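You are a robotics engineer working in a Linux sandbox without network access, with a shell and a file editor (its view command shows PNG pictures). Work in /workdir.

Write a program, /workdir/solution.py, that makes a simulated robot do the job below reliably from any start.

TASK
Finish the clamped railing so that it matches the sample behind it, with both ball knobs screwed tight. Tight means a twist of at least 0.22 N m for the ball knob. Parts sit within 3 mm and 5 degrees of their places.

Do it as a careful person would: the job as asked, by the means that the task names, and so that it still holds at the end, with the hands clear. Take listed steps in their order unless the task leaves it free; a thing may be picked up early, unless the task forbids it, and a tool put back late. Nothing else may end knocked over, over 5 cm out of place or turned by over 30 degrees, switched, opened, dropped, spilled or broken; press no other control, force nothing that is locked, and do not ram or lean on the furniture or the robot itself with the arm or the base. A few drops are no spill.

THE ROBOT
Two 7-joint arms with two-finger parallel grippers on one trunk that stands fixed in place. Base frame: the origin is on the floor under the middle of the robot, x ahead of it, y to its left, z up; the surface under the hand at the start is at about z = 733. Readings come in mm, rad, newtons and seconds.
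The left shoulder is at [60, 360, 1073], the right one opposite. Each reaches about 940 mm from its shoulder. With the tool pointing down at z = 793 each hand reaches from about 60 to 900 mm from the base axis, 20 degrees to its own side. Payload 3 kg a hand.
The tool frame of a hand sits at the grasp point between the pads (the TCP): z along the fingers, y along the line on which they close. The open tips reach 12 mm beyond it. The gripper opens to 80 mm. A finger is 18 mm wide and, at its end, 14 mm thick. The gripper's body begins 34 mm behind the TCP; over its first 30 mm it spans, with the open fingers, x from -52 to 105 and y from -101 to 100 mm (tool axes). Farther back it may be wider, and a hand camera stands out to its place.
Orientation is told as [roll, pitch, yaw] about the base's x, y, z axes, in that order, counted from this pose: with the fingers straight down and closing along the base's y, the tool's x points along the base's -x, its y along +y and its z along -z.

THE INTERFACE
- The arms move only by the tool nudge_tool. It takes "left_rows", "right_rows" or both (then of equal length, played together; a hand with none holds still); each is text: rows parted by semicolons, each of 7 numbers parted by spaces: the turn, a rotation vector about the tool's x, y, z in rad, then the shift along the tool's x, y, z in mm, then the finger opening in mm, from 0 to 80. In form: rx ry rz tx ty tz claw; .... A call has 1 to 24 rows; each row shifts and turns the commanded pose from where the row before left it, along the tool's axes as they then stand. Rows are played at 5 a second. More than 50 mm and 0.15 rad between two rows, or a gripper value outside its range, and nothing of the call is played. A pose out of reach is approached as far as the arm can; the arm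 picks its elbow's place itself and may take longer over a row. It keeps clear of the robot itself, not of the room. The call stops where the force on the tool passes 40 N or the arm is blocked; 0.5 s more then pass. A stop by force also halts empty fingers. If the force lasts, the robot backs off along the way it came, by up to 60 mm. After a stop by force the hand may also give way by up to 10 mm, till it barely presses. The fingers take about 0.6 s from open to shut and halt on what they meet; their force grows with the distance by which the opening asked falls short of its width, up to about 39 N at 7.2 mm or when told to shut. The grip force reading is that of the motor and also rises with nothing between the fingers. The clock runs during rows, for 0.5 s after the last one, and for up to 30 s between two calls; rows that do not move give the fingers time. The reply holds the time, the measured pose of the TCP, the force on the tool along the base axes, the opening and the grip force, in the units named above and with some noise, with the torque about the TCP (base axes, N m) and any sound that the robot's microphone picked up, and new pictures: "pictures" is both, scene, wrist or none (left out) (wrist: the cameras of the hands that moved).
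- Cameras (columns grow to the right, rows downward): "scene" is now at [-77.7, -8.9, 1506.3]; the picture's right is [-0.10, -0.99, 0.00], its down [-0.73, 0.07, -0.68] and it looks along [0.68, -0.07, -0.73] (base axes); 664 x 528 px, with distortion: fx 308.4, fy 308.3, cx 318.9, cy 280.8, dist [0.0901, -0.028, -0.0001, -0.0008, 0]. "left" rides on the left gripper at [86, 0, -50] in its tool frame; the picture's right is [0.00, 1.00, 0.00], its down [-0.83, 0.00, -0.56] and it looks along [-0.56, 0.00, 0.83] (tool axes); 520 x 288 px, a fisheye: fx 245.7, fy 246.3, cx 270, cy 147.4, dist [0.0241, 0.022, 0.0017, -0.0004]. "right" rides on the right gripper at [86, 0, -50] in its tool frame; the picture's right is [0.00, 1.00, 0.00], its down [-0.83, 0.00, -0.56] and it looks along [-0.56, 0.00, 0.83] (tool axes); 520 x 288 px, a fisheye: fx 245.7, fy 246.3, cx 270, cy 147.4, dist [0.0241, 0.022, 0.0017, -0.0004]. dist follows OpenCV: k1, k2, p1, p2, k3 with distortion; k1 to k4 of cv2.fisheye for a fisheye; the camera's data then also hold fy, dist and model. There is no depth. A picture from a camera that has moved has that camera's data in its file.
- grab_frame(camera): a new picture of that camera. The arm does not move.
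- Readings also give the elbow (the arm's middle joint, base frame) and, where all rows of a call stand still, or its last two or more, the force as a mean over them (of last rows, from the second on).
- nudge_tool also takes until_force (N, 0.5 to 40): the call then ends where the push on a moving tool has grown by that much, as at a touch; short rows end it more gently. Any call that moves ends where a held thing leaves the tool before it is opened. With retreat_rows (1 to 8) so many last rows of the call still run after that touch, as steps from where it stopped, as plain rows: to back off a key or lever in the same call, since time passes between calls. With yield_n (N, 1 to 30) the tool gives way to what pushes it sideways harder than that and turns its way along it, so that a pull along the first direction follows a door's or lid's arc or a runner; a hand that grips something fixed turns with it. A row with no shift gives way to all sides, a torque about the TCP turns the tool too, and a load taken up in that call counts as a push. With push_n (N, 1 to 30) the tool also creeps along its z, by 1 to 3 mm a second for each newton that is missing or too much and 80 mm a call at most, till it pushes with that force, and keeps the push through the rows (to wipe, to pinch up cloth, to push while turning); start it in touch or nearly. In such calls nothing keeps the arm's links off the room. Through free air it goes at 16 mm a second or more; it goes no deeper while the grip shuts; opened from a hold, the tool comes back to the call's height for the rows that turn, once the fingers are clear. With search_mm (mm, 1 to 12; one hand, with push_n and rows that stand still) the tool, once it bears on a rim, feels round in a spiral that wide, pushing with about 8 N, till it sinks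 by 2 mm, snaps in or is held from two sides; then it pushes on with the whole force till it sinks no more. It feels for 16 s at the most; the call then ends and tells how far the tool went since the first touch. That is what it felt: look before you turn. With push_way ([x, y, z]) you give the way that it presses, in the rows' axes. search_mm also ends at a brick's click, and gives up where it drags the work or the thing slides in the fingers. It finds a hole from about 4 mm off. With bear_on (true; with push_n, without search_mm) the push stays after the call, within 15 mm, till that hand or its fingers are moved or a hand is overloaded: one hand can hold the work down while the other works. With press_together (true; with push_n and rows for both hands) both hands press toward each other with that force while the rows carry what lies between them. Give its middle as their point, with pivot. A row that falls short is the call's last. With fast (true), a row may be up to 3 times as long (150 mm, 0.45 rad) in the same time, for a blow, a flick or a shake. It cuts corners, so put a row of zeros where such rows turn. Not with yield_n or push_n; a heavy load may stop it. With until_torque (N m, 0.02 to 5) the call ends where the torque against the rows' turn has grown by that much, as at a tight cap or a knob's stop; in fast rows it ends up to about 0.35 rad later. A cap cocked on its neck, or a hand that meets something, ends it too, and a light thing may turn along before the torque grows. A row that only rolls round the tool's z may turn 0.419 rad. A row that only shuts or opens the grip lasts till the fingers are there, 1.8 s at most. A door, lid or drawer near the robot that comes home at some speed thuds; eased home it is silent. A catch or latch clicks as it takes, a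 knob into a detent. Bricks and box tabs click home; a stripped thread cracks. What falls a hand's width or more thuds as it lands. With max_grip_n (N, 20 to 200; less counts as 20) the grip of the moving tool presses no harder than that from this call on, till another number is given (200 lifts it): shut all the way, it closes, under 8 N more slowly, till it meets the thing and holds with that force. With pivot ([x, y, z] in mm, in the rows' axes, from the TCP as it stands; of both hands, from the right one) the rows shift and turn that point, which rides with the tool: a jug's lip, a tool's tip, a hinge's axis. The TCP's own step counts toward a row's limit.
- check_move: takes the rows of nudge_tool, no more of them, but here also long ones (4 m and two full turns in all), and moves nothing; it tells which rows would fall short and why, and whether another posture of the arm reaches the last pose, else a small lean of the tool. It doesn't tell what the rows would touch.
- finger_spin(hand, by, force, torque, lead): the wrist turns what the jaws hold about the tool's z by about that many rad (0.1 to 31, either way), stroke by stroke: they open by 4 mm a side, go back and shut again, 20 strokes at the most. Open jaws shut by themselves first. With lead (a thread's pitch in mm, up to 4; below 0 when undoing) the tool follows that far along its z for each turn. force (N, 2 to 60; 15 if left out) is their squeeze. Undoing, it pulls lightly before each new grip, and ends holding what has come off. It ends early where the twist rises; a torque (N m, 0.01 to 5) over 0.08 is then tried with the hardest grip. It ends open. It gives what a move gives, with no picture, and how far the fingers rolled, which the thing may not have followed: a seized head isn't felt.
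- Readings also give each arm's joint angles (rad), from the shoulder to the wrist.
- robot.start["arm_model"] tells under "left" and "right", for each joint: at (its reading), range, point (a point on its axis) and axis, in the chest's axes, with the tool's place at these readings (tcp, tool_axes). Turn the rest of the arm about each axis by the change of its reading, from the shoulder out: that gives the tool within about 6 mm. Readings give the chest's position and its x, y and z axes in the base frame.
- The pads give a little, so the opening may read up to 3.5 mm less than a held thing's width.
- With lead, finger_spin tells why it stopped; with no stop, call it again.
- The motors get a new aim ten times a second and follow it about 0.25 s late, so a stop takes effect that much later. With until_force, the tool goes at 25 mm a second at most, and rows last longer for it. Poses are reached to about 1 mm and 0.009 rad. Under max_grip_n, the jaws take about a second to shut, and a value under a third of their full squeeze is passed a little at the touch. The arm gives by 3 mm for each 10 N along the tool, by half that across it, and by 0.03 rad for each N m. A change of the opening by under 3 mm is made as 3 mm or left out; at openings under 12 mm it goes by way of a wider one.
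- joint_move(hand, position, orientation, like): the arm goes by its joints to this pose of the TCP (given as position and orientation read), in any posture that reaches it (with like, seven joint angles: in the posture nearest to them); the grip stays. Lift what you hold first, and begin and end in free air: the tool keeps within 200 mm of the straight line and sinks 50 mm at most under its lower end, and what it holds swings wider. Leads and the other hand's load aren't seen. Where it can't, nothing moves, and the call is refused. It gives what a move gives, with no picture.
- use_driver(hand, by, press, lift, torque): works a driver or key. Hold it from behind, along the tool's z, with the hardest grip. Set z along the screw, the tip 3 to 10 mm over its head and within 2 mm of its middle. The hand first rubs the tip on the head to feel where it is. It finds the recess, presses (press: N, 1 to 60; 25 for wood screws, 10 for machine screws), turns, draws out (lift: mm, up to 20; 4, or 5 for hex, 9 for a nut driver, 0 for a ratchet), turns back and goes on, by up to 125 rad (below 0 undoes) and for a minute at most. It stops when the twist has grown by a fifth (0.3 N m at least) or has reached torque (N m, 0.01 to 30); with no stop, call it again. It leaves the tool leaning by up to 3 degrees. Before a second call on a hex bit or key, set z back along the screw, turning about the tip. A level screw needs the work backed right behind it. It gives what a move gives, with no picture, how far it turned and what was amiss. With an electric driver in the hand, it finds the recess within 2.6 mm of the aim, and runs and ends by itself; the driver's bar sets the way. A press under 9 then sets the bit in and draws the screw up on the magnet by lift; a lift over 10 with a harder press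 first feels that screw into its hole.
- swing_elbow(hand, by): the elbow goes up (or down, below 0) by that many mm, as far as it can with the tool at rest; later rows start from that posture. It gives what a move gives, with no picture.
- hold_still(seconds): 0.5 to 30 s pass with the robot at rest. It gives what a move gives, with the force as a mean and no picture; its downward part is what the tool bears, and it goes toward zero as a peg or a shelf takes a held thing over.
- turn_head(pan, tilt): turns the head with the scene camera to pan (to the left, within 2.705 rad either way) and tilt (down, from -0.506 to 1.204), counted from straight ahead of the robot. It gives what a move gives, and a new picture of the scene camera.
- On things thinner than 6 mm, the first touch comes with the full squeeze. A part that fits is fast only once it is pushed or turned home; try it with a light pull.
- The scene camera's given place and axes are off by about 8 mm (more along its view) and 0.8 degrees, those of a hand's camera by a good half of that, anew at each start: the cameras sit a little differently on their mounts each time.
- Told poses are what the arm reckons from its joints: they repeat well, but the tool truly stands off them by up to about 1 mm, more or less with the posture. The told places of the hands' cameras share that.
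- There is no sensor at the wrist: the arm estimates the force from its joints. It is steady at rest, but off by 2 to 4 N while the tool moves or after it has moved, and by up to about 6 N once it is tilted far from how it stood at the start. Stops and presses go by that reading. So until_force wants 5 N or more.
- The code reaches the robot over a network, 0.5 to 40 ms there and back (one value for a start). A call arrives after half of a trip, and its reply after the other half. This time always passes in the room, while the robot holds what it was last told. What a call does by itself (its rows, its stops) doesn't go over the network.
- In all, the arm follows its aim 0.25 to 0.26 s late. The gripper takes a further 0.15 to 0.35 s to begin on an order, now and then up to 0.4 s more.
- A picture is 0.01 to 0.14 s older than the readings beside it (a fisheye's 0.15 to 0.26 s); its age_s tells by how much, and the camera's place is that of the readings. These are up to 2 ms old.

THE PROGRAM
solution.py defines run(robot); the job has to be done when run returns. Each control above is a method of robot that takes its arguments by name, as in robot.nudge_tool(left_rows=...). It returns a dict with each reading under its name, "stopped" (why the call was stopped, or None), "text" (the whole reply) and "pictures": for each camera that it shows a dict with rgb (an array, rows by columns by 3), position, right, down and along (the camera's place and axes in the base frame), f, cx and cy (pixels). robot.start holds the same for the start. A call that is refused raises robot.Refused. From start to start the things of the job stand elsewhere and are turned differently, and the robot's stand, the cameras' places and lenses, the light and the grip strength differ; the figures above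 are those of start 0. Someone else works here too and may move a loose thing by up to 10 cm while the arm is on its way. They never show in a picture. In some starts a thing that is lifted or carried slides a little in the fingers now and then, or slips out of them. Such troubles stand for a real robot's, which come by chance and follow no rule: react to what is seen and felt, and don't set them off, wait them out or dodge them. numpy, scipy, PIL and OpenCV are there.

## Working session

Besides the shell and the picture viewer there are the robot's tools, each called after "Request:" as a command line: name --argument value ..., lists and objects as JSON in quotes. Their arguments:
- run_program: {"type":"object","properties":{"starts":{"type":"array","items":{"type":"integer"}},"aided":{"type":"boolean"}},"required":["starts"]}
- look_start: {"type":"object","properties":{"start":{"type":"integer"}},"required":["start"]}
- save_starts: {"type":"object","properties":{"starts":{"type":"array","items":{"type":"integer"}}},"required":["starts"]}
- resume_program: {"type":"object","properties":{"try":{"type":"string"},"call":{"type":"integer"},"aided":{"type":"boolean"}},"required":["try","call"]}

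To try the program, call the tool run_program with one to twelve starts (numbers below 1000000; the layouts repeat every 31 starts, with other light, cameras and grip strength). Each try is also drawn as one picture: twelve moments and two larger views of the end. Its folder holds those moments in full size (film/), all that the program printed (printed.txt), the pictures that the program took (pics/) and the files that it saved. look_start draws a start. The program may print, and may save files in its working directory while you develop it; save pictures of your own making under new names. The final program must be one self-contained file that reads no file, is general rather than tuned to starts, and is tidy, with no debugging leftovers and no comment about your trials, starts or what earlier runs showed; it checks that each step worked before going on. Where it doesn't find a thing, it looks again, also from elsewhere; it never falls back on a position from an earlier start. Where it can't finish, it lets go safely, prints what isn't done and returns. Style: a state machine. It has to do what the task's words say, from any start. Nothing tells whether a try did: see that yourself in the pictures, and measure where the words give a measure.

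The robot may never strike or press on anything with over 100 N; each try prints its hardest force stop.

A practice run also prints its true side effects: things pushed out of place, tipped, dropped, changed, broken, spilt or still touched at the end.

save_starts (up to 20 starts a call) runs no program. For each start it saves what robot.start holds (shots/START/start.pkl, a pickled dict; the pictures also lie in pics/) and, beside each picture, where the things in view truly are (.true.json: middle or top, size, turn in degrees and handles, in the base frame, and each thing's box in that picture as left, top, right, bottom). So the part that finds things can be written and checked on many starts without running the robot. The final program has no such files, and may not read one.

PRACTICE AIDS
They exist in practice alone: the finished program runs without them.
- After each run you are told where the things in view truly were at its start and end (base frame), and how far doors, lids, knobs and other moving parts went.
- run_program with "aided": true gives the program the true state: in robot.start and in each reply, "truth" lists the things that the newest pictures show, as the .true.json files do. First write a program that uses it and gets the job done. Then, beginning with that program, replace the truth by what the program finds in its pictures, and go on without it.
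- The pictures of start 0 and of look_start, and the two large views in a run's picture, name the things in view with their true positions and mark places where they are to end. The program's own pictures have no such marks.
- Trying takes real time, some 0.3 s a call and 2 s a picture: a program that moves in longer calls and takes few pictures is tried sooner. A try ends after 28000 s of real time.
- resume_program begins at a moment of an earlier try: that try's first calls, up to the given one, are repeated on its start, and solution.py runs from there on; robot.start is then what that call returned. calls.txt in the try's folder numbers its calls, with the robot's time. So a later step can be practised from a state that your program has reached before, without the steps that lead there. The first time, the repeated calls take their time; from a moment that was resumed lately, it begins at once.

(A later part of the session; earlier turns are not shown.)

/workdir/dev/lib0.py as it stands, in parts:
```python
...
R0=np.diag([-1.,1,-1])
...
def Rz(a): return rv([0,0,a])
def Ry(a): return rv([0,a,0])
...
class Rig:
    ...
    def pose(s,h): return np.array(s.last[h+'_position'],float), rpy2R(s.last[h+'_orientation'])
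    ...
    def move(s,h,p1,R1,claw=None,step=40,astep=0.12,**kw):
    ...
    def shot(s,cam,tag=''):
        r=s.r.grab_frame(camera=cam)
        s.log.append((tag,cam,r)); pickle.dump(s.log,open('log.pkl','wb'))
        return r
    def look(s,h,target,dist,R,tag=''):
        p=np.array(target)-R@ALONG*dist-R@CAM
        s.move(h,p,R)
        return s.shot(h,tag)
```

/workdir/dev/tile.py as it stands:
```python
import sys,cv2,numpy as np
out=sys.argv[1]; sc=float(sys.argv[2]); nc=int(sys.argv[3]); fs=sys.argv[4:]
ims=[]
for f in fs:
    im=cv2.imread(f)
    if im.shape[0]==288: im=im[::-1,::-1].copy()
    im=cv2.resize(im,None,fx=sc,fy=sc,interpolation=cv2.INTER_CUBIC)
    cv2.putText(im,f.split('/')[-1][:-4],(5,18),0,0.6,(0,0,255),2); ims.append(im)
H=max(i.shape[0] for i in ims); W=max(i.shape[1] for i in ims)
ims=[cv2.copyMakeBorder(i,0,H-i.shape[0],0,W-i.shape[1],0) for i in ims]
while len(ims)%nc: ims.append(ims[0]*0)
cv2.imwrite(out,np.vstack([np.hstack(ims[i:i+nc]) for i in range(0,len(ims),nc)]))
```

View /workdir/dev/a.png

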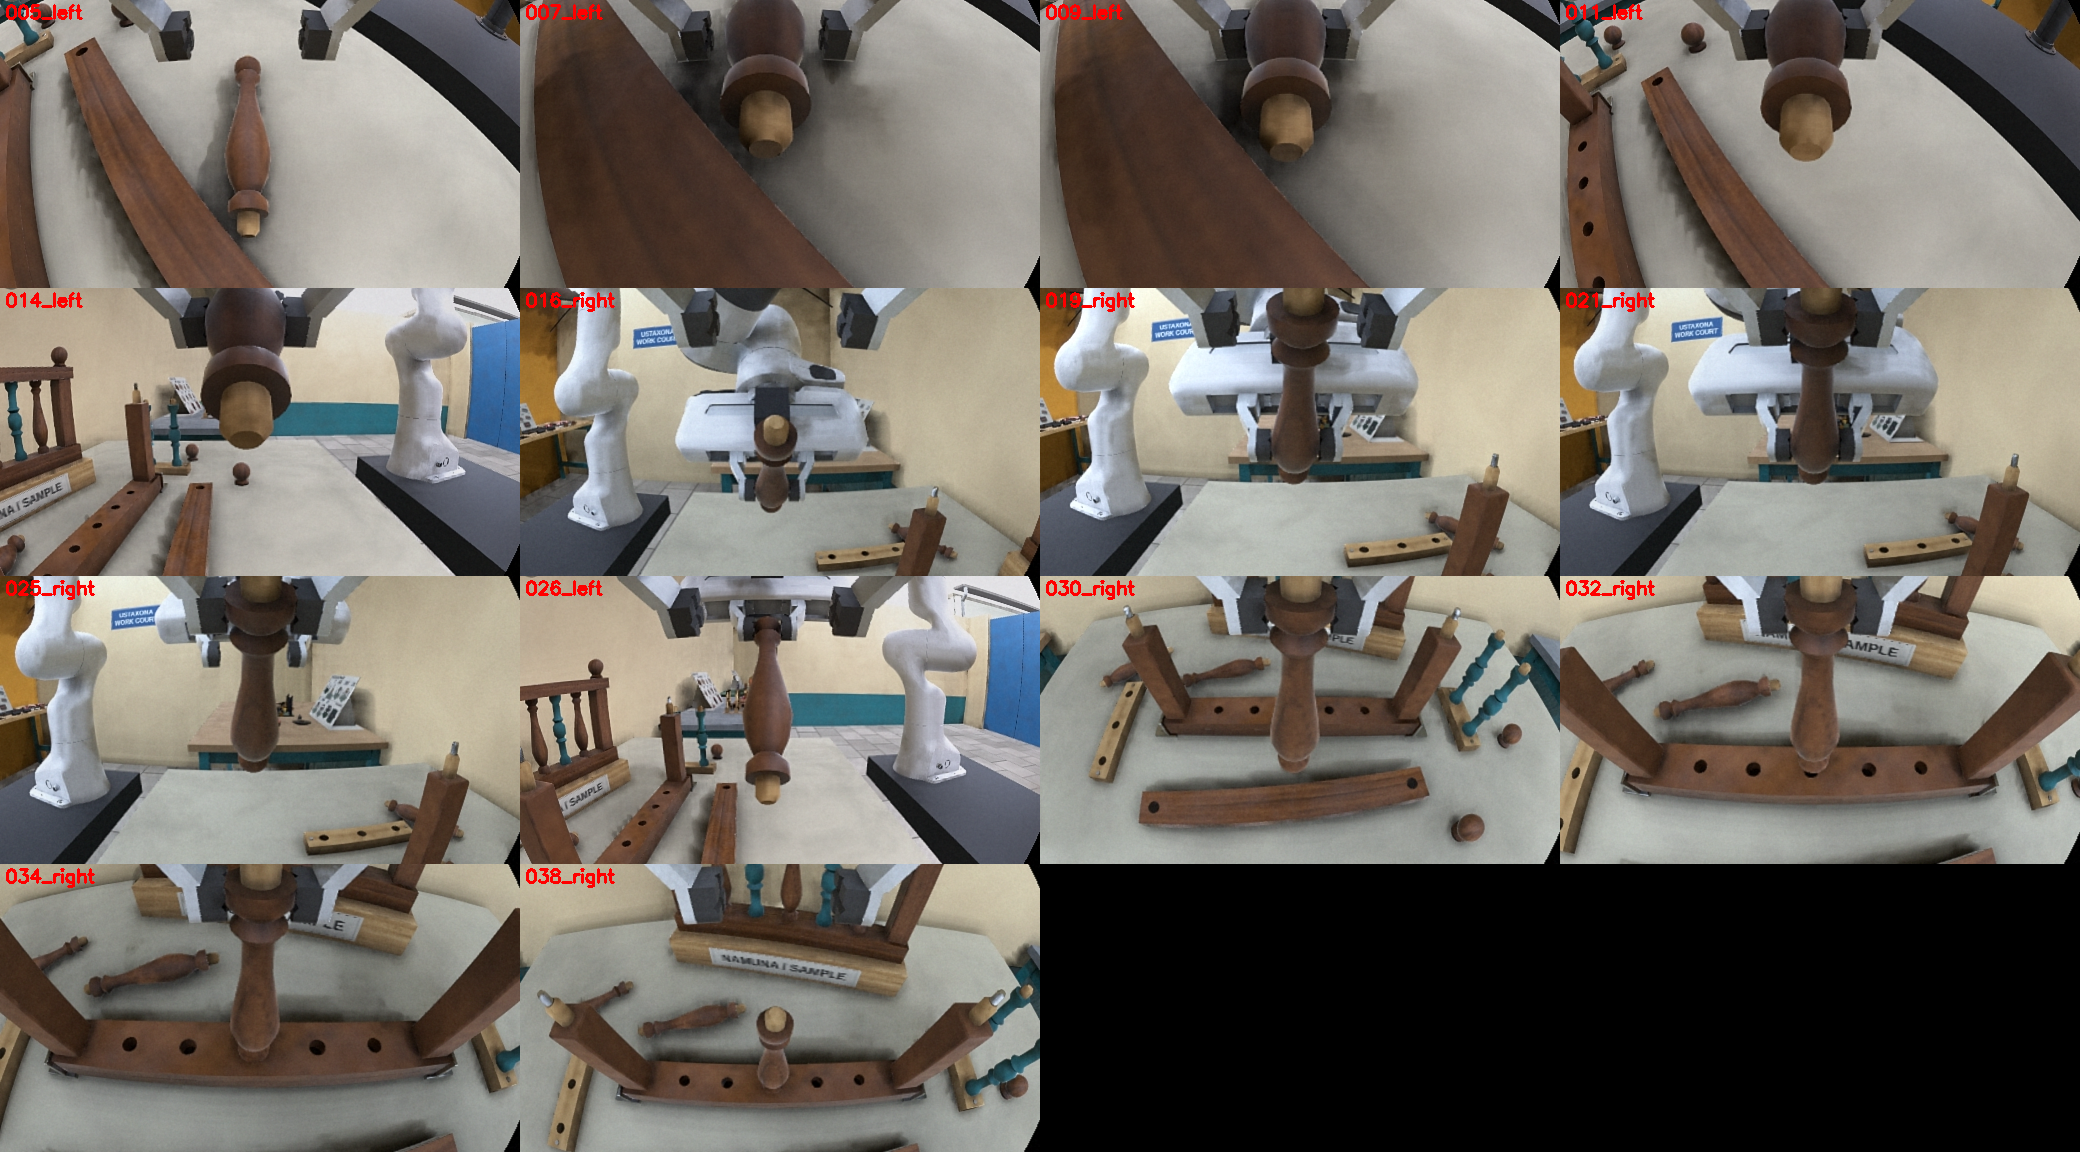

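```bash
cd /workdir
cat dev/lib0.py > solution.py; cat >> solution.py <<'E'
def T(r,keys=('brown','top','ball','teal')):
    for t in r.get('truth',[]):
        if t['name'].split()[0] in keys: print('   ',t['name'],t['centre'],t['yaw'],t['tilt'],t['foot_top_z'])
def frame(z,x):
    z=np.array(z,float); z/=np.linalg.norm(z); x=np.array(x,float); x=x-z*(x@z); x/=np.linalg.norm(x); return np.array([x,np.cross(z,x),z]).T
def run(robot):
    g=Rig(robot)
    def grip(h,w):
        g.claw[h]=w; g.last=r=robot.nudge_tool(**{h+'_rows':f'0 0 0 0 0 0 {w};0 0 0 0 0 0 {w}'})
        print('grip',h,r[h+'_position'],r['left_contact_force'],r['right_contact_force'],r[h+'_gripper_width'],r[h+'_gripper_force'],r['stopped'])
    def short(r): print([l for l in r['text'].split('\n') if not l.startswith(('left','chest','head','right_el','right_j'))])
    th=np.radians(-84); u=np.array([np.cos(th),np.sin(th),0]); c=np.array([555,-91,749.])
    Ra=frame([0,0,-1],u)
    g.move('right',[555,-91,1020],Ra,claw=70)
    g.move('right',c+[0,0,80],Ra); g.shot('right','r')
    g.move('right',c,Ra,step=20); grip('right',0); g.shot('right','r')
    g.move('right',c+[0,0,260],Ra); T(g.shot('right','r'),('top',))
    Ra=frame([0,0,-1],[0,-1,0])
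    g.move('right',[690,-100,1000],Ra); T(g.shot('right','r'),('top',))
    g.look('left',[690,78,940],200,Rz(-0.6)@Ry(-0.7)@R0,'obs')
    g.move('right',[690,-100,980],Ra); g.shot('left','obs')
    g.move('right',[690,-100,925],Ra,step=3,until_force=15); T(g.shot('left','obs'),('top',)); g.shot('scene')
    grip('right',70)
    g.move('right',[690,-100,1050],Ra); T(g.shot('left','obs'),('top',))
    g.move('left',[500,400,1100],R0)
    g.move('right',[497,-349,1000],R0,claw=60)
    g.move('right',[497,-349,850],R0); g.shot('right','k')
    g.move('right',[497,-349,761],R0,step=20); grip('right',0); g.shot('right','k')
    g.move('right',[497,-349,1020],R0); T(g.shot('right','k'),('ball',))
    g.move('right',[690,-278,1020],R0); g.shot('right','k')
    g.move('right',[690,-278,995],R0); T(g.shot('right','k'),('ball',))
    g.move('right',[690,-278,965],R0,step=2,until_force=6); T(g.shot('right','k'),('ball',)); short(g.last)
    for i in range(3):
        g.last=r=robot.finger_spin(hand='right',by=12,force=15,torque=0.3,lead=1.25); short(r); T(g.shot('right','k'),('ball',))
    g.claw['right']=60; p,R=g.pose('right'); g.move('right',p+[0,0,80],R); T(g.shot('right','k'),('ball',))
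E
```

```text
(no output)
```

Request:
resume_program --try "006_start0" --call 33 --aided true

```text
start 0: the program ran to its end; ended at 227 s after 43 calls; force stops 0; side effects: none; picture: runs/007_start0/film.png
truly, at the start (base frame, mm): brown vase baluster middle [463.0, -63.0, 749.0], turned -34.0 degrees; teal bobbin baluster middle [660.0, -410.0, 828.0], turned -90.0 degrees; brown vase baluster middle [792.0, 26.0, 749.0], turned -166.0 degrees; teal bobbin baluster middle [730.0, -410.0, 828.0], turned -90.0 degrees; brown vase baluster middle [820.0, 231.0, 749.0], turned 36.0 degrees; top rail middle [555.0, -91.0, 746.0], turned -84.0 degrees; ball knob middle [497.0, -349.0, 757.0], turned -84.0 degrees; ball knob middle [645.0, -516.0, 757.0], turned -97.0 degrees
truly, at the end (base frame, mm): brown vase baluster middle [690.0, -101.0, 844.0], turned -81.0 degrees; teal bobbin baluster middle [660.0, -410.0, 828.0], turned -90.0 degrees; brown vase baluster middle [792.0, 26.0, 749.0], turned -166.0 degrees; teal bobbin baluster middle [730.0, -410.0, 828.0], turned -90.0 degrees; brown vase baluster middle [820.0, 231.0, 749.0], turned 36.0 degrees; top rail middle [690.0, -100.0, 932.0], turned -90.0 degrees; ball knob middle [690.0, -278.0, 970.0], turned 22.0 degrees; ball knob middle [645.0, -516.0, 757.0], turned -97.0 degrees; finished railing sample middle [938.0, -130.0, 892.0], turned -102.0 degrees
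e tool changed by as much as was asked; the commanded pose now lies on the row's line, as far along as the tool got
right at [ 690.1 -278.3  983.9] err [ 0.1 -0.3 18.9] [ 0.    -0.002  0.   ] q [0.328, 0.354, -0.22, 1.829, 0.091, 0.969, 0.07] F [-0.5, -1.2, 1.6] w 38.4 t 75.0
    ball knob [691.0, -279.0, 980.0] -83.0 0 [956.0, 1004.0]
    ball knob [645.0, -516.0, 757.0] -97.0 0 [733.0, 781.0]
['time_s: 75.0', 'right_position: [690.1, -278.3, 983.9]', 'right_orientation: [0.0, 0.002, 0.0]', 'right_contact_force: [-0.5, -1.2, 1.6]', 'right_wrist_torque: [0.0, -0.22, -0.04]', 'right_gripper_width: 38.4', 'right_gripper_force: 39.0', "right joints allow a turn about the tool's z of: [2.094, -3.84]", "stopped in row 9 (right hand): the force on the tool changed by as much as was asked; the commanded pose now lies on the row's line, as far along as the tool got"]
['time_s: 127.4', 'right_position: [690.7, -277.0, 982.2]', 'right_orientation: [0.012, -0.001, 0.559]', 'right_contact_force: [0.2, -0.1, 0.8]', 'right_mean force: [0.21, 0.0, 0.77]', 'right_wrist_torque: [-0.11, -0.12, -0.15]', 'right_gripper_width: 58.1', 'right_gripper_force: 0.0', 'fingers rolled: 12.008', 'strokes: 6']
    ball knob [690.0, -278.0, 974.0] -51.0 0 [950.0, 998.0]
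    ball knob [645.0, -516.0, 757.0] -97.0 0 [733.0, 781.0]
['time_s: 180.6', 'right_position: [690.9, -277.1, 980.0]', 'right_orientation: [0.023, -0.005, 1.121]', 'right_contact_force: [-0.5, 0.2, 0.0]', 'right_mean force: [-0.55, 0.22, -0.02]', 'right_wrist_torque: [-0.19, -0.15, -0.36]', 'right_gripper_width: 58.1', 'right_gripper_force: 0.0', 'fingers rolled: 12.008', 'strokes: 6']
    ball knob [690.0, -278.0, 972.0] -16.0 0 [948.0, 996.0]
    ball knob [645.0, -516.0, 757.0] -97.0 0 [733.0, 781.0]
['time_s: 225.7', 'right_position: [690.7, -277.3, 977.9]', 'right_orientation: [-0.021, 0.021, -1.463]', 'right_contact_force: [0.2, -1.9, -0.3]', 'right_mean force: [0.11, -1.9, -0.28]', 'right_wrist_torque: [-0.01, 0.03, -0.15]', 'right_gripper_width: 58.5', 'right_gripper_force: 0.0', 'fingers rolled: 12.008', 'strokes: 5']
    ball knob [690.0, -278.0, 970.0] 22.0 0 [946.0, 994.0]
    ball knob [645.0, -516.0, 757.0] -97.0 0 [733.0, 781.0]
right at [ 690.4 -276.4 1057.6] err [-0.3  0.9 -0.3] [ 0.002 -0.    -0.002] q [0.272, 0.291, -0.164, 1.716, 0.073, 1.159, 1.548] F [0.8, 0.1, -1.9] w 58.5 t 226.9
    ball knob [690.0, -278.0, 970.0] 22.0 0 [946.0, 994.0]
    ball knob [645.0, -516.0, 757.0] -97.0 0 [733.0, 781.0]
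```

```bash
cd /workdir; head -30 runs/007_start0/printed.txt | cut -c1-200; P=runs/007_start0/pics; python3 dev/tile.py dev/a.png 1.0 4 $(ls $P/*.png | grep -v -e 000_ -e scene | tail -16)
```

```text
right at [ 555.7  -90.7 1019.5] err [ 0.7  0.3 -0.5] [-0.009  0.002  0.007] q [0.499, 0.096, -0.002, 2.087, -0.002, 0.949, -1.183] F [-0.7, 0.3, -1.9] w 69.9 t 39.1
right at [553.6 -92.4 829.1] err [-1.4 -1.4  0.1] [ 0.    -0.004 -0.006] q [0.525, 0.435, -0.026, 2.173, 0.016, 0.536, -1.183] F [-1.5, 0.0, -2.3] w 69.9 t 40.6
right at [554.5 -90.3 749.2] err [-0.5  0.7  0.2] [ 0.002  0.003 -0.004] q [0.504, 0.63, -0.003, 2.121, 0.017, 0.393, -1.189] F [-0.6, -0.9, -0.9] w 69.9 t 42.2
grip right [554.3, -90.6, 748.9] [0.0, -1.4, -0.1] [-1.3, -1.0, -0.9] 46.0 39.0 None
right at [ 555.3  -91.1 1009.3] err [ 0.3 -0.1  0.3] [0.002 0.002 0.005] q [0.513, 0.112, -0.016, 2.093, 0.005, 0.937, -1.187] F [0.0, 0.8, -5.5] w 46.0 t 45.9
    top rail [555.0, -91.0, 1007.0] -84.0 0 [994.0, 1020.0]
right at [ 690.6 -100.   999.8] err [ 0.6  0.  -0.2] [-0.003 -0.003 -0.002] q [0.435, 0.471, -0.051, 1.595, 0.021, 1.073, -1.189] F [-1.8, 0.9, -3.5] w 46.0 t 47.2
    top rail [690.0, -100.0, 997.0] -90.0 0 [983.0, 1011.0]
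left at [ 611.9  130.9 1011.7] err [-0.2 -0.4 -0.2] [0.001 0.002 0.002] q [-0.009, 0.099, 0.515, 2.342, 0.998, 0.028, -1.1] F [0.3, -0.7, -2.1] w 80.2 t 49.7
right at [689.8 -98.8 980.2] err [-0.2  1.2  0.2] [ 0.005 -0.003 -0.002] q [0.431, 0.494, -0.045, 1.611, 0.024, 1.042, -1.19] F [-1.1, -0.6, -1.2] w 46.0 t 50.4
STOP stopped in row 19 (right hand): the force on the tool changed by as much as was asked; the commanded pose now lies on the row's line, as far along as the tool got
right at [ 690.5 -100.3  934.7] err [ 0.5 -0.3  9.7] [-0.002  0.007 -0.002] q [0.447, 0.545, -0.066, 1.656, 0.049, 0.937, -1.208] F [1.0, -0.3, -2.1] w 46.0 t 55.0
    top rail [690.0, -100.0, 932.0] -90.0 0 [919.0, 945.0]
grip right [689.6, -100.2, 934.7] [0.6, -0.3, -1.9] [1.3, 0.0, 0.5] 69.9 0.0 None
right at [ 690.1 -100.2 1050.4] err [ 0.1 -0.2  0.4] [-0.004 -0.002  0.007] q [0.44, 0.429, -0.058, 1.531, 0.023, 1.182, -1.199] F [-0.9, 0.8, -0.4] w 69.9 t 57.5
    top rail [690.0, -100.0, 932.0] -90.0 0 [919.0, 945.0]
left at [ 500.7  399.1 1100. ] err [ 0.7 -0.9  0. ] [-0.003  0.     0.003] q [-0.349, -0.349, 0.237, 2.356, 0.093, 1.129, -0.161] F [0.1, -1.7, -1.8] w 80.2 t 60.4
right at [ 496.4 -348.8 1000.3] err [-0.6  0.2  0.3] [ 0.     0.    -0.004] q [0.267, -0.244, -0.241, 2.531, -0.077, 0.85, 0.086] F [-0.2, 0.1, 0.3] w 60.0 t 63.7
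right at [ 496.6 -348.4  850.3] err [-0.4  0.6  0.3] [ 0.    -0.003  0.   ] q [0.271, 0.126, -0.232, 2.608, 0.072, 0.415, -0.026] F [-1.8, 0.9, -0.4] w 60.0 t 65.0
right at [ 496.4 -349.   761.3] err [-0.6  0.   0.3] [-0.    -0.002  0.002] q [0.215, 0.408, -0.133, 2.553, 0.279, 0.192, -0.183] F [-1.6, 0.4, -0.3] w 60.0 t 66.5
grip right [496.4, -349.0, 761.2] [-0.6, -0.8, -0.9] [-1.9, 0.2, -0.7] 38.4 38.9 None
right at [ 496.7 -349.6 1019.8] err [-0.3 -0.6 -0.2] [-0.002 -0.002  0.   ] q [0.309, -0.278, -0.279, 2.503, -0.098, 0.911, 0.099] F [-0.5, 0.8, -0.2] w 38.4 t 70.3
    ball knob [498.0, -350.0, 1015.0] -83.0 0 [991.0, 1039.0]
    ball knob [645.0, -516.0, 757.0] -97.0 0 [733.0, 781.0]
right at [ 690.7 -277.7 1020.2] err [0.7 0.3 0.2] [ 0.    -0.002  0.   ] q [0.335, 0.318, -0.227, 1.785, 0.08, 1.051, 0.077] F [-1.1, -0.1, -2.4] w 38.4 t 72.0
right at [ 690.  -278.3  995.9] err [ 0.  -0.3  0.9] [-0.001  0.009 -0.   ] q [0.332, 0.335, -0.223, 1.827, 0.086, 0.979, 0.073] F [-1.2, -0.5, -1.3] w 38.4 t 72.8
    ball knob [691.0, -279.0, 992.0] -83.0 1 [968.0, 1016.0]
    ball knob [645.0, -516.0, 757.0] -97.0 0 [733.0, 781.0]
STOP stopped in row 9 (right hand): the force on the tool changed by as much as was asked; the commanded pose now lies on the row's line, as far along as the tool got
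right at [ 690.1 -278.3  983.9] err [ 0.1 -0.3 18.9] [ 0.    -0.002  0.   ] q [0.328, 0.354, -0.22, 1.829, 0.091, 0.969, 0.07] F [-0.5, -1.2, 1.6] w 38.4 t 75.0
```

View /workdir/dev/a.png

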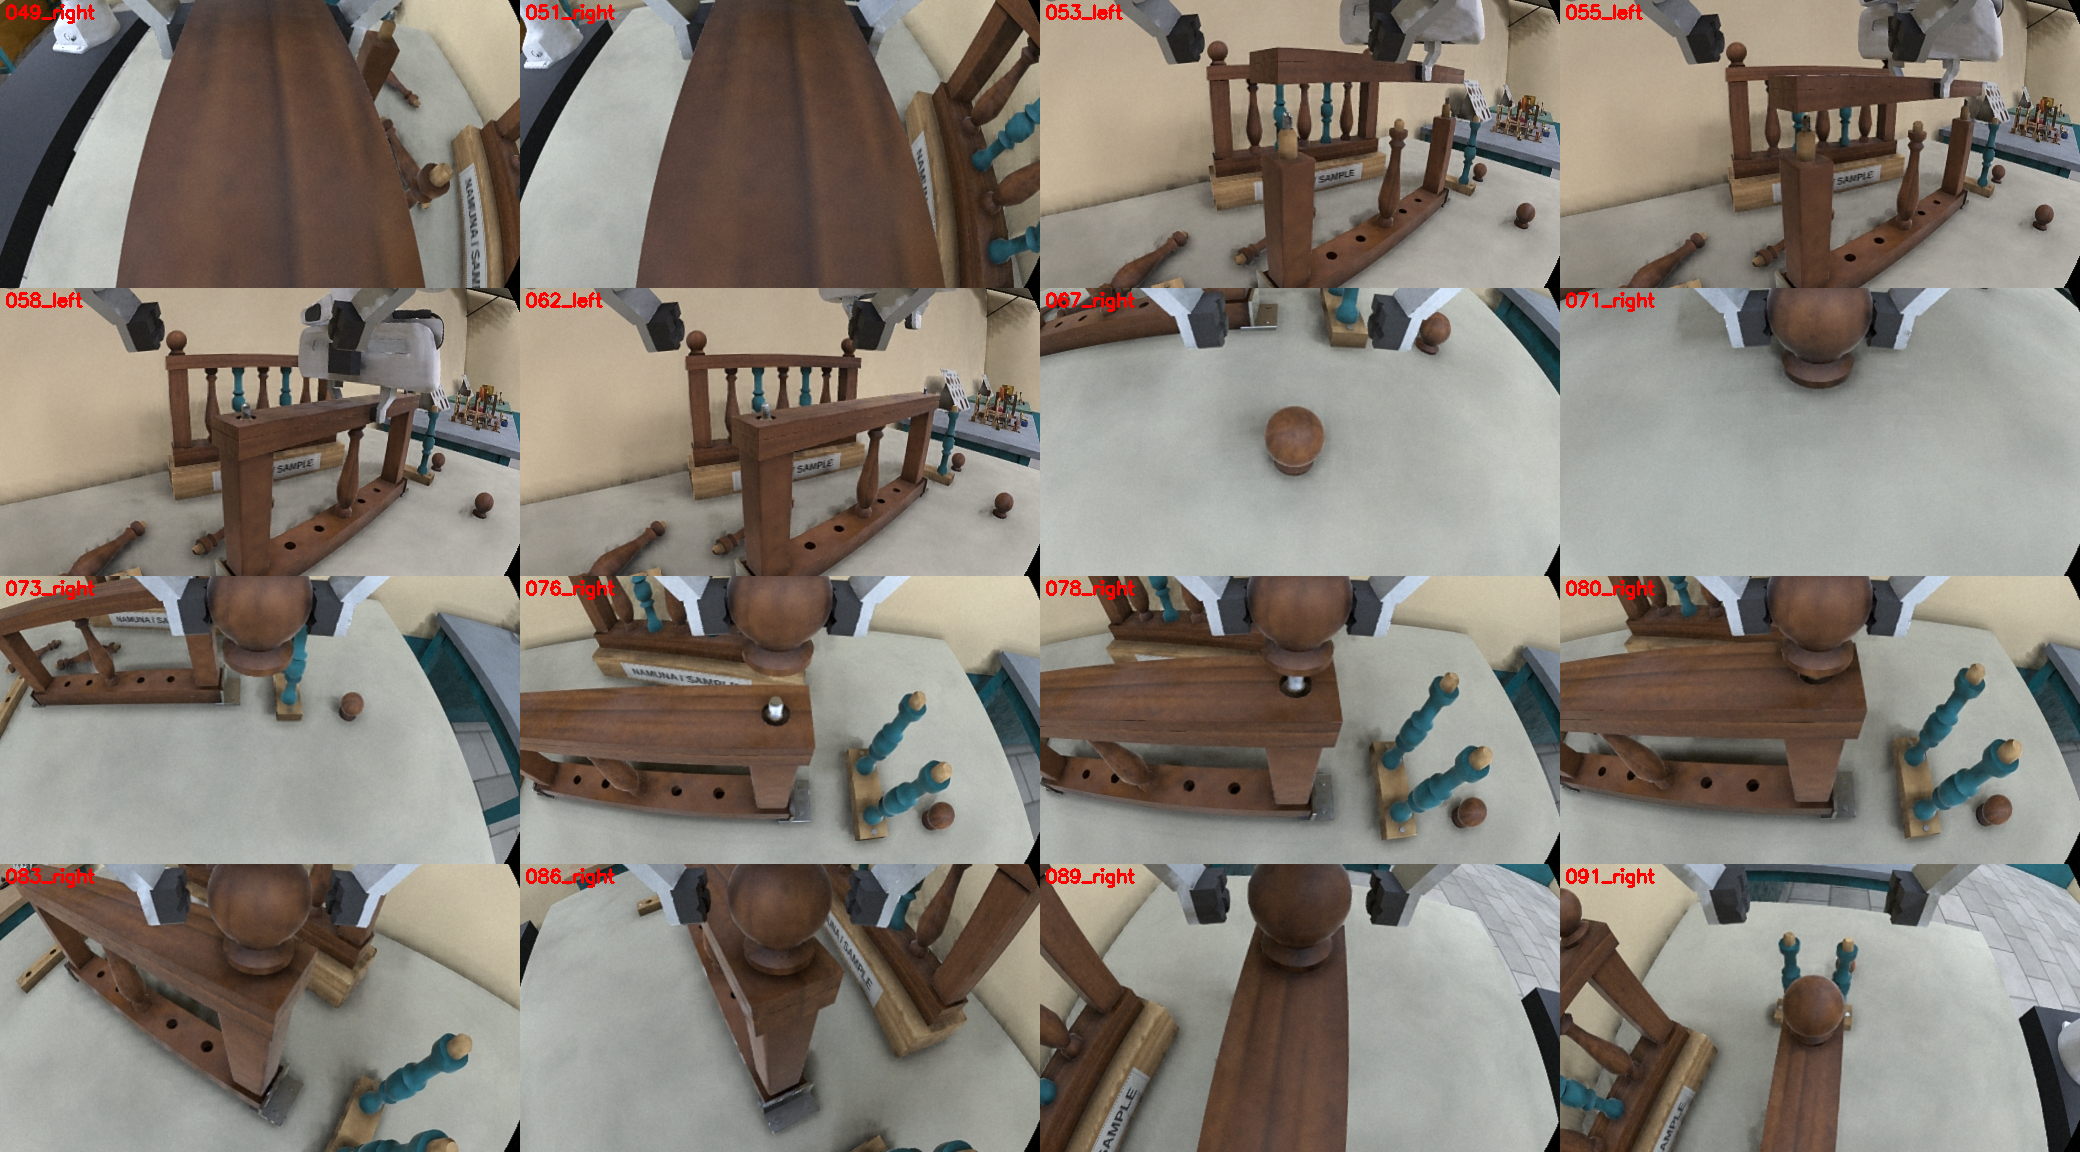

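```bash
cd /workdir
tail -8 runs/007_start0/calls.txt
cat dev/lib0.py > solution.py; cat >> solution.py <<'E'
def T(r,keys=('brown','top','ball','teal')):
    for t in r.get('truth',[]):
        if t['name'].split()[0] in keys: print('   ',t['name'],t['centre'],t['yaw'],t['tilt'],t['foot_top_z'])
def run(robot):
    g=Rig(robot)
    def short(r): print([l for l in r['text'].split('\n') if not l.startswith(('left','chest','head','right_el','right_j'))])
    g.claw['right']=58
    g.move('right',[690,-278,974],R0)
    for i in range(2):
        g.last=r=robot.finger_spin(hand='right',by=12,force=15,torque=0.3,lead=1.25); short(r); print(list(r.keys())[-8:],r['stopped']); T(g.shot('right','k'),('ball',))
    g.last=r=robot.nudge_tool(right_rows='0 0 0 0 0 0 0;0 0 0 0 0 0 0;0 0 0 0 0 0 0'); short(r)
    for i in range(8):
        g.last=r=robot.nudge_tool(right_rows='0 0 0.01 0 0 0 0;0 0 0 0 0 0 0;0 0 0 0 0 0 0'); print(r['right_orientation'],r['right_wrist_torque'])
    T(g.shot('right','k'),('ball',))
E
```

```text
69 127.4 s finger_spin
70 127.4 s grab_frame
71 180.6 s finger_spin
72 180.6 s grab_frame
73 225.7 s finger_spin
74 225.8 s grab_frame
75 226.9 s nudge_tool
76 226.9 s grab_frame
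```

Request:
resume_program --try "007_start0" --call 74 --aided true

```text
start 0: the program ran to its end; ended at 297 s after 15 calls; force stops 0; side effects: panjara knob is still touched; picture: runs/008_start0/film.png
truly, at the start (base frame, mm): brown vase baluster middle [463.0, -63.0, 749.0], turned -34.0 degrees; teal bobbin baluster middle [660.0, -410.0, 828.0], turned -90.0 degrees; brown vase baluster middle [792.0, 26.0, 749.0], turned -166.0 degrees; teal bobbin baluster middle [730.0, -410.0, 828.0], turned -90.0 degrees; brown vase baluster middle [820.0, 231.0, 749.0], turned 36.0 degrees; top rail middle [555.0, -91.0, 746.0], turned -84.0 degrees; ball knob middle [497.0, -349.0, 757.0], turned -84.0 degrees; ball knob middle [645.0, -516.0, 757.0], turned -97.0 degrees
truly, at the end (base frame, mm): brown vase baluster middle [690.0, -101.0, 844.0], turned -81.0 degrees; teal bobbin baluster middle [660.0, -410.0, 828.0], turned -90.0 degrees; brown vase baluster middle [792.0, 26.0, 749.0], turned -166.0 degrees; teal bobbin baluster middle [730.0, -410.0, 828.0], turned -90.0 degrees; brown vase baluster middle [820.0, 231.0, 749.0], turned 36.0 degrees; top rail middle [690.0, -100.0, 932.0], turned -90.0 degrees; ball knob middle [690.0, -278.0, 969.0], turned 171.0 degrees; ball knob middle [645.0, -516.0, 757.0], turned -97.0 degrees; finished railing sample middle [938.0, -130.0, 892.0], turned -102.0 degrees
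right at [ 690.1 -277.7  974. ] err [0.1 0.3 0. ] [-0.007  0.002  0.004] q [0.105, 0.36, 0.03, 1.84, -0.021, 0.941, 0.141] F [-0.9, -2.2, -0.9] w 58.5 t 228.9
['time_s: 258.6', 'right_position: [693.3, -277.3, 971.9]', 'right_orientation: [-0.004, -0.011, 0.054]', 'right_contact_force: [-0.9, -0.8, -1.1]', 'right_mean force: [-0.49, -0.75, -0.79]', 'right_wrist_torque: [0.18, -0.11, -0.18]', 'right_gripper_width: 58.5', 'right_gripper_force: 0.0', 'fingers rolled: 3.962', 'strokes: 4', 'stopped: the twist at the wrist rose to the torque asked for']
['right_elbow', 'chest position', 'chest axes', 'head pan, tilt', 'fingers rolled', 'strokes', 'truth', 'pictures'] the twist at the wrist rose to the torque asked for
    ball knob [690.0, -278.0, 969.0] 174.0 0 [945.0, 993.0]
    ball knob [645.0, -516.0, 757.0] -97.0 0 [733.0, 781.0]
['time_s: 285.9', 'right_position: [689.8, -279.4, 971.0]', 'right_orientation: [-0.007, -0.009, 1.091]', 'right_contact_force: [-1.9, -0.1, -0.6]', 'right_mean force: [-1.9, -0.12, -0.85]', 'right_wrist_torque: [0.08, -0.26, -0.09]', 'right_gripper_width: 58.1', 'right_gripper_force: 0.0', 'fingers rolled: 1.815', 'strokes: 4', 'stopped: the twist at the wrist rose to the torque asked for']
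['right_elbow', 'chest position', 'chest axes', 'head pan, tilt', 'fingers rolled', 'strokes', 'truth', 'pictures'] the twist at the wrist rose to the torque asked for
    ball knob [690.0, -278.0, 969.0] 174.0 0 [945.0, 993.0]
    ball knob [645.0, -516.0, 757.0] -97.0 0 [733.0, 781.0]
['time_s: 287.9', 'right_position: [689.8, -279.5, 971.1]', 'right_orientation: [-0.002, -0.009, 1.094]', 'right_contact_force: [-2.5, -0.1, -0.4]', 'right_mean force: [-1.78, -0.41, -0.26]', 'right_wrist_torque: [-0.19, -0.59, -0.11]', 'right_gripper_width: 38.0', 'right_gripper_force: 38.6', "right joints allow a turn about the tool's z of: [3.142, -3.142]"]
[-0.006, -0.01, 1.092] [-0.17, -0.39, -0.16]
[-0.002, -0.011, 1.086] [0.56, 0.25, 0.37]
[-0.002, -0.007, 1.075] [-0.26, -0.49, 0.14]
[-0.005, -0.011, 1.066] [0.48, 0.19, 0.47]
[-0.004, -0.01, 1.058] [0.43, 0.12, 0.47]
[-0.002, -0.009, 1.044] [-0.22, -0.52, 0.22]
[-0.005, -0.01, 1.035] [-0.18, -0.41, -0.09]
[-0.003, -0.011, 1.028] [0.44, 0.03, 0.46]
    ball knob [690.0, -278.0, 969.0] 171.0 0 [945.0, 993.0]
    ball knob [645.0, -516.0, 757.0] -97.0 0 [733.0, 781.0]
```

```bash
cd /workdir; cat runs/008_start0/printed.txt | cut -c1-900
```

```text
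right at [ 690.1 -277.7  974. ] err [0.1 0.3 0. ] [-0.007  0.002  0.004] q [0.105, 0.36, 0.03, 1.84, -0.021, 0.941, 0.141] F [-0.9, -2.2, -0.9] w 58.5 t 228.9
['time_s: 258.6', 'right_position: [693.3, -277.3, 971.9]', 'right_orientation: [-0.004, -0.011, 0.054]', 'right_contact_force: [-0.9, -0.8, -1.1]', 'right_mean force: [-0.49, -0.75, -0.79]', 'right_wrist_torque: [0.18, -0.11, -0.18]', 'right_gripper_width: 58.5', 'right_gripper_force: 0.0', 'fingers rolled: 3.962', 'strokes: 4', 'stopped: the twist at the wrist rose to the torque asked for']
['right_elbow', 'chest position', 'chest axes', 'head pan, tilt', 'fingers rolled', 'strokes', 'truth', 'pictures'] the twist at the wrist rose to the torque asked for
    ball knob [690.0, -278.0, 969.0] 174.0 0 [945.0, 993.0]
    ball knob [645.0, -516.0, 757.0] -97.0 0 [733.0, 781.0]
['time_s: 285.9', 'right_position: [689.8, -279.4, 971.0]', 'right_orientation: [-0.007, -0.009, 1.091]', 'right_contact_force: [-1.9, -0.1, -0.6]', 'right_mean force: [-1.9, -0.12, -0.85]', 'right_wrist_torque: [0.08, -0.26, -0.09]', 'right_gripper_width: 58.1', 'right_gripper_force: 0.0', 'fingers rolled: 1.815', 'strokes: 4', 'stopped: the twist at the wrist rose to the torque asked for']
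['right_elbow', 'chest position', 'chest axes', 'head pan, tilt', 'fingers rolled', 'strokes', 'truth', 'pictures'] the twist at the wrist rose to the torque asked for
    ball knob [690.0, -278.0, 969.0] 174.0 0 [945.0, 993.0]
    ball knob [645.0, -516.0, 757.0] -97.0 0 [733.0, 781.0]
['time_s: 287.9', 'right_position: [689.8, -279.5, 971.1]', 'right_orientation: [-0.002, -0.009, 1.094]', 'right_contact_force: [-2.5, -0.1, -0.4]', 'right_mean force: [-1.78, -0.41, -0.26]', 'right_wrist_torque: [-0.19, -0.59, -0.11]', 'right_gripper_width: 38.0', 'right_gripper_force: 38.6', "right joints allow a turn about the tool's z of: [3.142, -3.142]"]
[-0.006, -0.01, 1.092] [-0.17, -0.39, -0.16]
[-0.002, -0.011, 1.086] [0.56, 0.25, 0.37]
[-0.002, -0.007, 1.075] [-0.26, -0.49, 0.14]
[-0.005, -0.011, 1.066] [0.48, 0.19, 0.47]
[-0.004, -0.01, 1.058] [0.43, 0.12, 0.47]
[-0.002, -0.009, 1.044] [-0.22, -0.52, 0.22]
[-0.005, -0.01, 1.035] [-0.18, -0.41, -0.09]
[-0.003, -0.011, 1.028] [0.44, 0.03, 0.46]
    ball knob [690.0, -278.0, 969.0] 171.0 0 [945.0, 993.0]
    ball knob [645.0, -516.0, 757.0] -97.0 0 [733.0, 781.0]
```

```bash
cd /workdir; tail -16 runs/008_start0/calls.txt | head -8
cat dev/lib0.py > solution.py; cat >> solution.py <<'E'
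def run(robot):
    def step(a):
        r=robot.nudge_tool(right_rows=f'0 0 {a} 0 0 0 0')
        print(a,r['right_orientation'],r['right_wrist_torque'],r['right_joint angles'][6],r['stopped'],[ (k,r[k]) for k in r if 'sound' in k or 'heard' in k]); return r
    def yaw():
        r=robot.grab_frame(camera='right'); print('  knob',[(t['yaw'],t['centre']) for t in r['truth'] if t['name']=='ball knob' and t['centre'][2]>900])
    for i in range(8): step(-0.06)
    yaw()
    for k in range(5):
        for i in range(5): step(0.06)
        yaw()
E
```

```text
74 225.8 s grab_frame
75 228.9 s nudge_tool
76 258.6 s finger_spin
77 258.6 s grab_frame
78 285.9 s finger_spin
79 285.9 s grab_frame
80 287.9 s nudge_tool
81 289.1 s nudge_tool
```

Request:
resume_program --try "008_start0" --call 80 --aided true

```text
start 0: the program ran to its end; ended at 312 s after 39 calls; force stops 0; side effects: panjara knob is still touched; picture: runs/009_start0/film.png
truly, at the start (base frame, mm): brown vase baluster middle [463.0, -63.0, 749.0], turned -34.0 degrees; teal bobbin baluster middle [660.0, -410.0, 828.0], turned -90.0 degrees; brown vase baluster middle [792.0, 26.0, 749.0], turned -166.0 degrees; teal bobbin baluster middle [730.0, -410.0, 828.0], turned -90.0 degrees; brown vase baluster middle [820.0, 231.0, 749.0], turned 36.0 degrees; top rail middle [555.0, -91.0, 746.0], turned -84.0 degrees; ball knob middle [497.0, -349.0, 757.0], turned -84.0 degrees; ball knob middle [645.0, -516.0, 757.0], turned -97.0 degrees
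truly, at the end (base frame, mm): brown vase baluster middle [690.0, -101.0, 844.0], turned -81.0 degrees; teal bobbin baluster middle [660.0, -410.0, 828.0], turned -90.0 degrees; brown vase baluster middle [792.0, 26.0, 749.0], turned -166.0 degrees; teal bobbin baluster middle [730.0, -410.0, 828.0], turned -90.0 degrees; brown vase baluster middle [820.0, 231.0, 749.0], turned 36.0 degrees; top rail middle [690.0, -100.0, 932.0], turned -90.0 degrees; ball knob middle [690.0, -278.0, 969.0], turned 160.0 degrees; ball knob middle [645.0, -516.0, 757.0], turned -97.0 degrees; finished railing sample middle [938.0, -130.0, 892.0], turned -102.0 degrees
-0.06 [-0.005, -0.01, 1.142] [0.26, 0.64, -0.31] -0.969 None []
-0.06 [-0.005, -0.009, 1.201] [-0.21, 0.17, -0.5] -1.026 None []
-0.06 [-0.005, -0.008, 1.264] [0.16, 0.44, -0.45] -1.087 None []
-0.06 [-0.005, -0.007, 1.331] [-0.3, 0.19, -0.33] -1.15 None []
-0.06 [-0.005, -0.007, 1.393] [-0.23, -0.08, -0.28] -1.21 None []
-0.06 [-0.007, -0.007, 1.452] [-0.21, 0.17, -0.36] -1.267 None []
-0.06 [-0.007, -0.007, 1.51] [-0.1, 0.24, -0.28] -1.323 None []
-0.06 [-0.007, -0.007, 1.567] [-0.09, 0.34, -0.14] -1.377 None []
  knob [(-163.0, [690.0, -278.0, 969.0])]
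0.06 [-0.007, -0.007, 1.519] [0.0, 0.04, -0.11] -1.332 None []
0.06 [-0.007, -0.007, 1.457] [-0.08, -0.08, -0.24] -1.272 None []
0.06 [-0.007, -0.007, 1.394] [-0.3, -0.19, -0.25] -1.211 None []
0.06 [-0.007, -0.007, 1.335] [-0.08, -0.13, -0.07] -1.154 None []
0.06 [-0.004, -0.007, 1.28] [0.17, 0.71, -0.01] -1.1 None []
  knob [(-180.0, [690.0, -278.0, 969.0])]
0.06 [-0.005, -0.008, 1.221] [0.14, -0.41, 0.21] -1.045 None []
0.06 [-0.005, -0.009, 1.169] [0.37, 0.24, 0.48] -0.995 None []
0.06 [-0.003, -0.008, 1.114] [0.41, 0.52, 0.44] -0.941 None []
0.06 [-0.003, -0.011, 1.056] [0.28, -0.19, 0.45] -0.885 None []
0.06 [-0.005, -0.012, 0.997] [0.1, -0.32, 0.34] -0.827 None []
  knob [(170.0, [690.0, -278.0, 969.0])]
0.06 [-0.005, -0.012, 0.932] [0.08, -0.02, 0.43] -0.763 None []
0.06 [-0.005, -0.014, 0.875] [0.05, -0.09, 0.61] -0.707 None []
0.06 [-0.009, -0.012, 0.815] [0.0, -0.2, 0.52] -0.644 None []
0.06 [-0.009, -0.014, 0.75] [-0.06, -0.2, 0.41] -0.581 None []
0.06 [-0.005, -0.014, 0.686] [0.07, 0.09, 0.2] -0.522 None []
  knob [(169.0, [690.0, -278.0, 969.0])]
0.06 [-0.005, -0.016, 0.623] [0.08, -0.01, 0.03] -0.461 None []
0.06 [-0.004, -0.011, 0.576] [0.25, -0.1, 0.49] -0.415 None []
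0.06 [-0.005, -0.01, 0.518] [-0.13, -0.13, 0.65] -0.36 None []
0.06 [-0.005, -0.009, 0.464] [0.29, 0.01, 0.72] -0.307 None []
0.06 [0.0, -0.01, 0.403] [0.54, 0.1, 0.84] -0.251 None []
  knob [(163.0, [690.0, -278.0, 969.0])]
0.06 [0.002, -0.01, 0.353] [-0.22, -0.21, 0.74] -0.202 None []
0.06 [0.004, -0.009, 0.288] [0.16, -0.01, 0.92] -0.143 None []
0.06 [0.005, -0.009, 0.225] [0.32, -0.07, 0.96] -0.084 None []
0.06 [0.009, -0.009, 0.16] [0.14, -0.19, 0.82] -0.024 None []
0.06 [0.003, -0.009, 0.096] [0.17, -0.16, 0.64] 0.042 None []
  knob [(160.0, [690.0, -278.0, 969.0])]
```

```bash
cd /workdir; cat runs/009_start0/printed.txt | cut -c1-200 | head -20
```

```text
-0.06 [-0.005, -0.01, 1.142] [0.26, 0.64, -0.31] -0.969 None []
-0.06 [-0.005, -0.009, 1.201] [-0.21, 0.17, -0.5] -1.026 None []
-0.06 [-0.005, -0.008, 1.264] [0.16, 0.44, -0.45] -1.087 None []
-0.06 [-0.005, -0.007, 1.331] [-0.3, 0.19, -0.33] -1.15 None []
-0.06 [-0.005, -0.007, 1.393] [-0.23, -0.08, -0.28] -1.21 None []
-0.06 [-0.007, -0.007, 1.452] [-0.21, 0.17, -0.36] -1.267 None []
-0.06 [-0.007, -0.007, 1.51] [-0.1, 0.24, -0.28] -1.323 None []
-0.06 [-0.007, -0.007, 1.567] [-0.09, 0.34, -0.14] -1.377 None []
  knob [(-163.0, [690.0, -278.0, 969.0])]
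0.06 [-0.007, -0.007, 1.519] [0.0, 0.04, -0.11] -1.332 None []
0.06 [-0.007, -0.007, 1.457] [-0.08, -0.08, -0.24] -1.272 None []
0.06 [-0.007, -0.007, 1.394] [-0.3, -0.19, -0.25] -1.211 None []
0.06 [-0.007, -0.007, 1.335] [-0.08, -0.13, -0.07] -1.154 None []
0.06 [-0.004, -0.007, 1.28] [0.17, 0.71, -0.01] -1.1 None []
  knob [(-180.0, [690.0, -278.0, 969.0])]
0.06 [-0.005, -0.008, 1.221] [0.14, -0.41, 0.21] -1.045 None []
0.06 [-0.005, -0.009, 1.169] [0.37, 0.24, 0.48] -0.995 None []
0.06 [-0.003, -0.008, 1.114] [0.41, 0.52, 0.44] -0.941 None []
0.06 [-0.003, -0.011, 1.056] [0.28, -0.19, 0.45] -0.885 None []
0.06 [-0.005, -0.012, 0.997] [0.1, -0.32, 0.34] -0.827 None []
```

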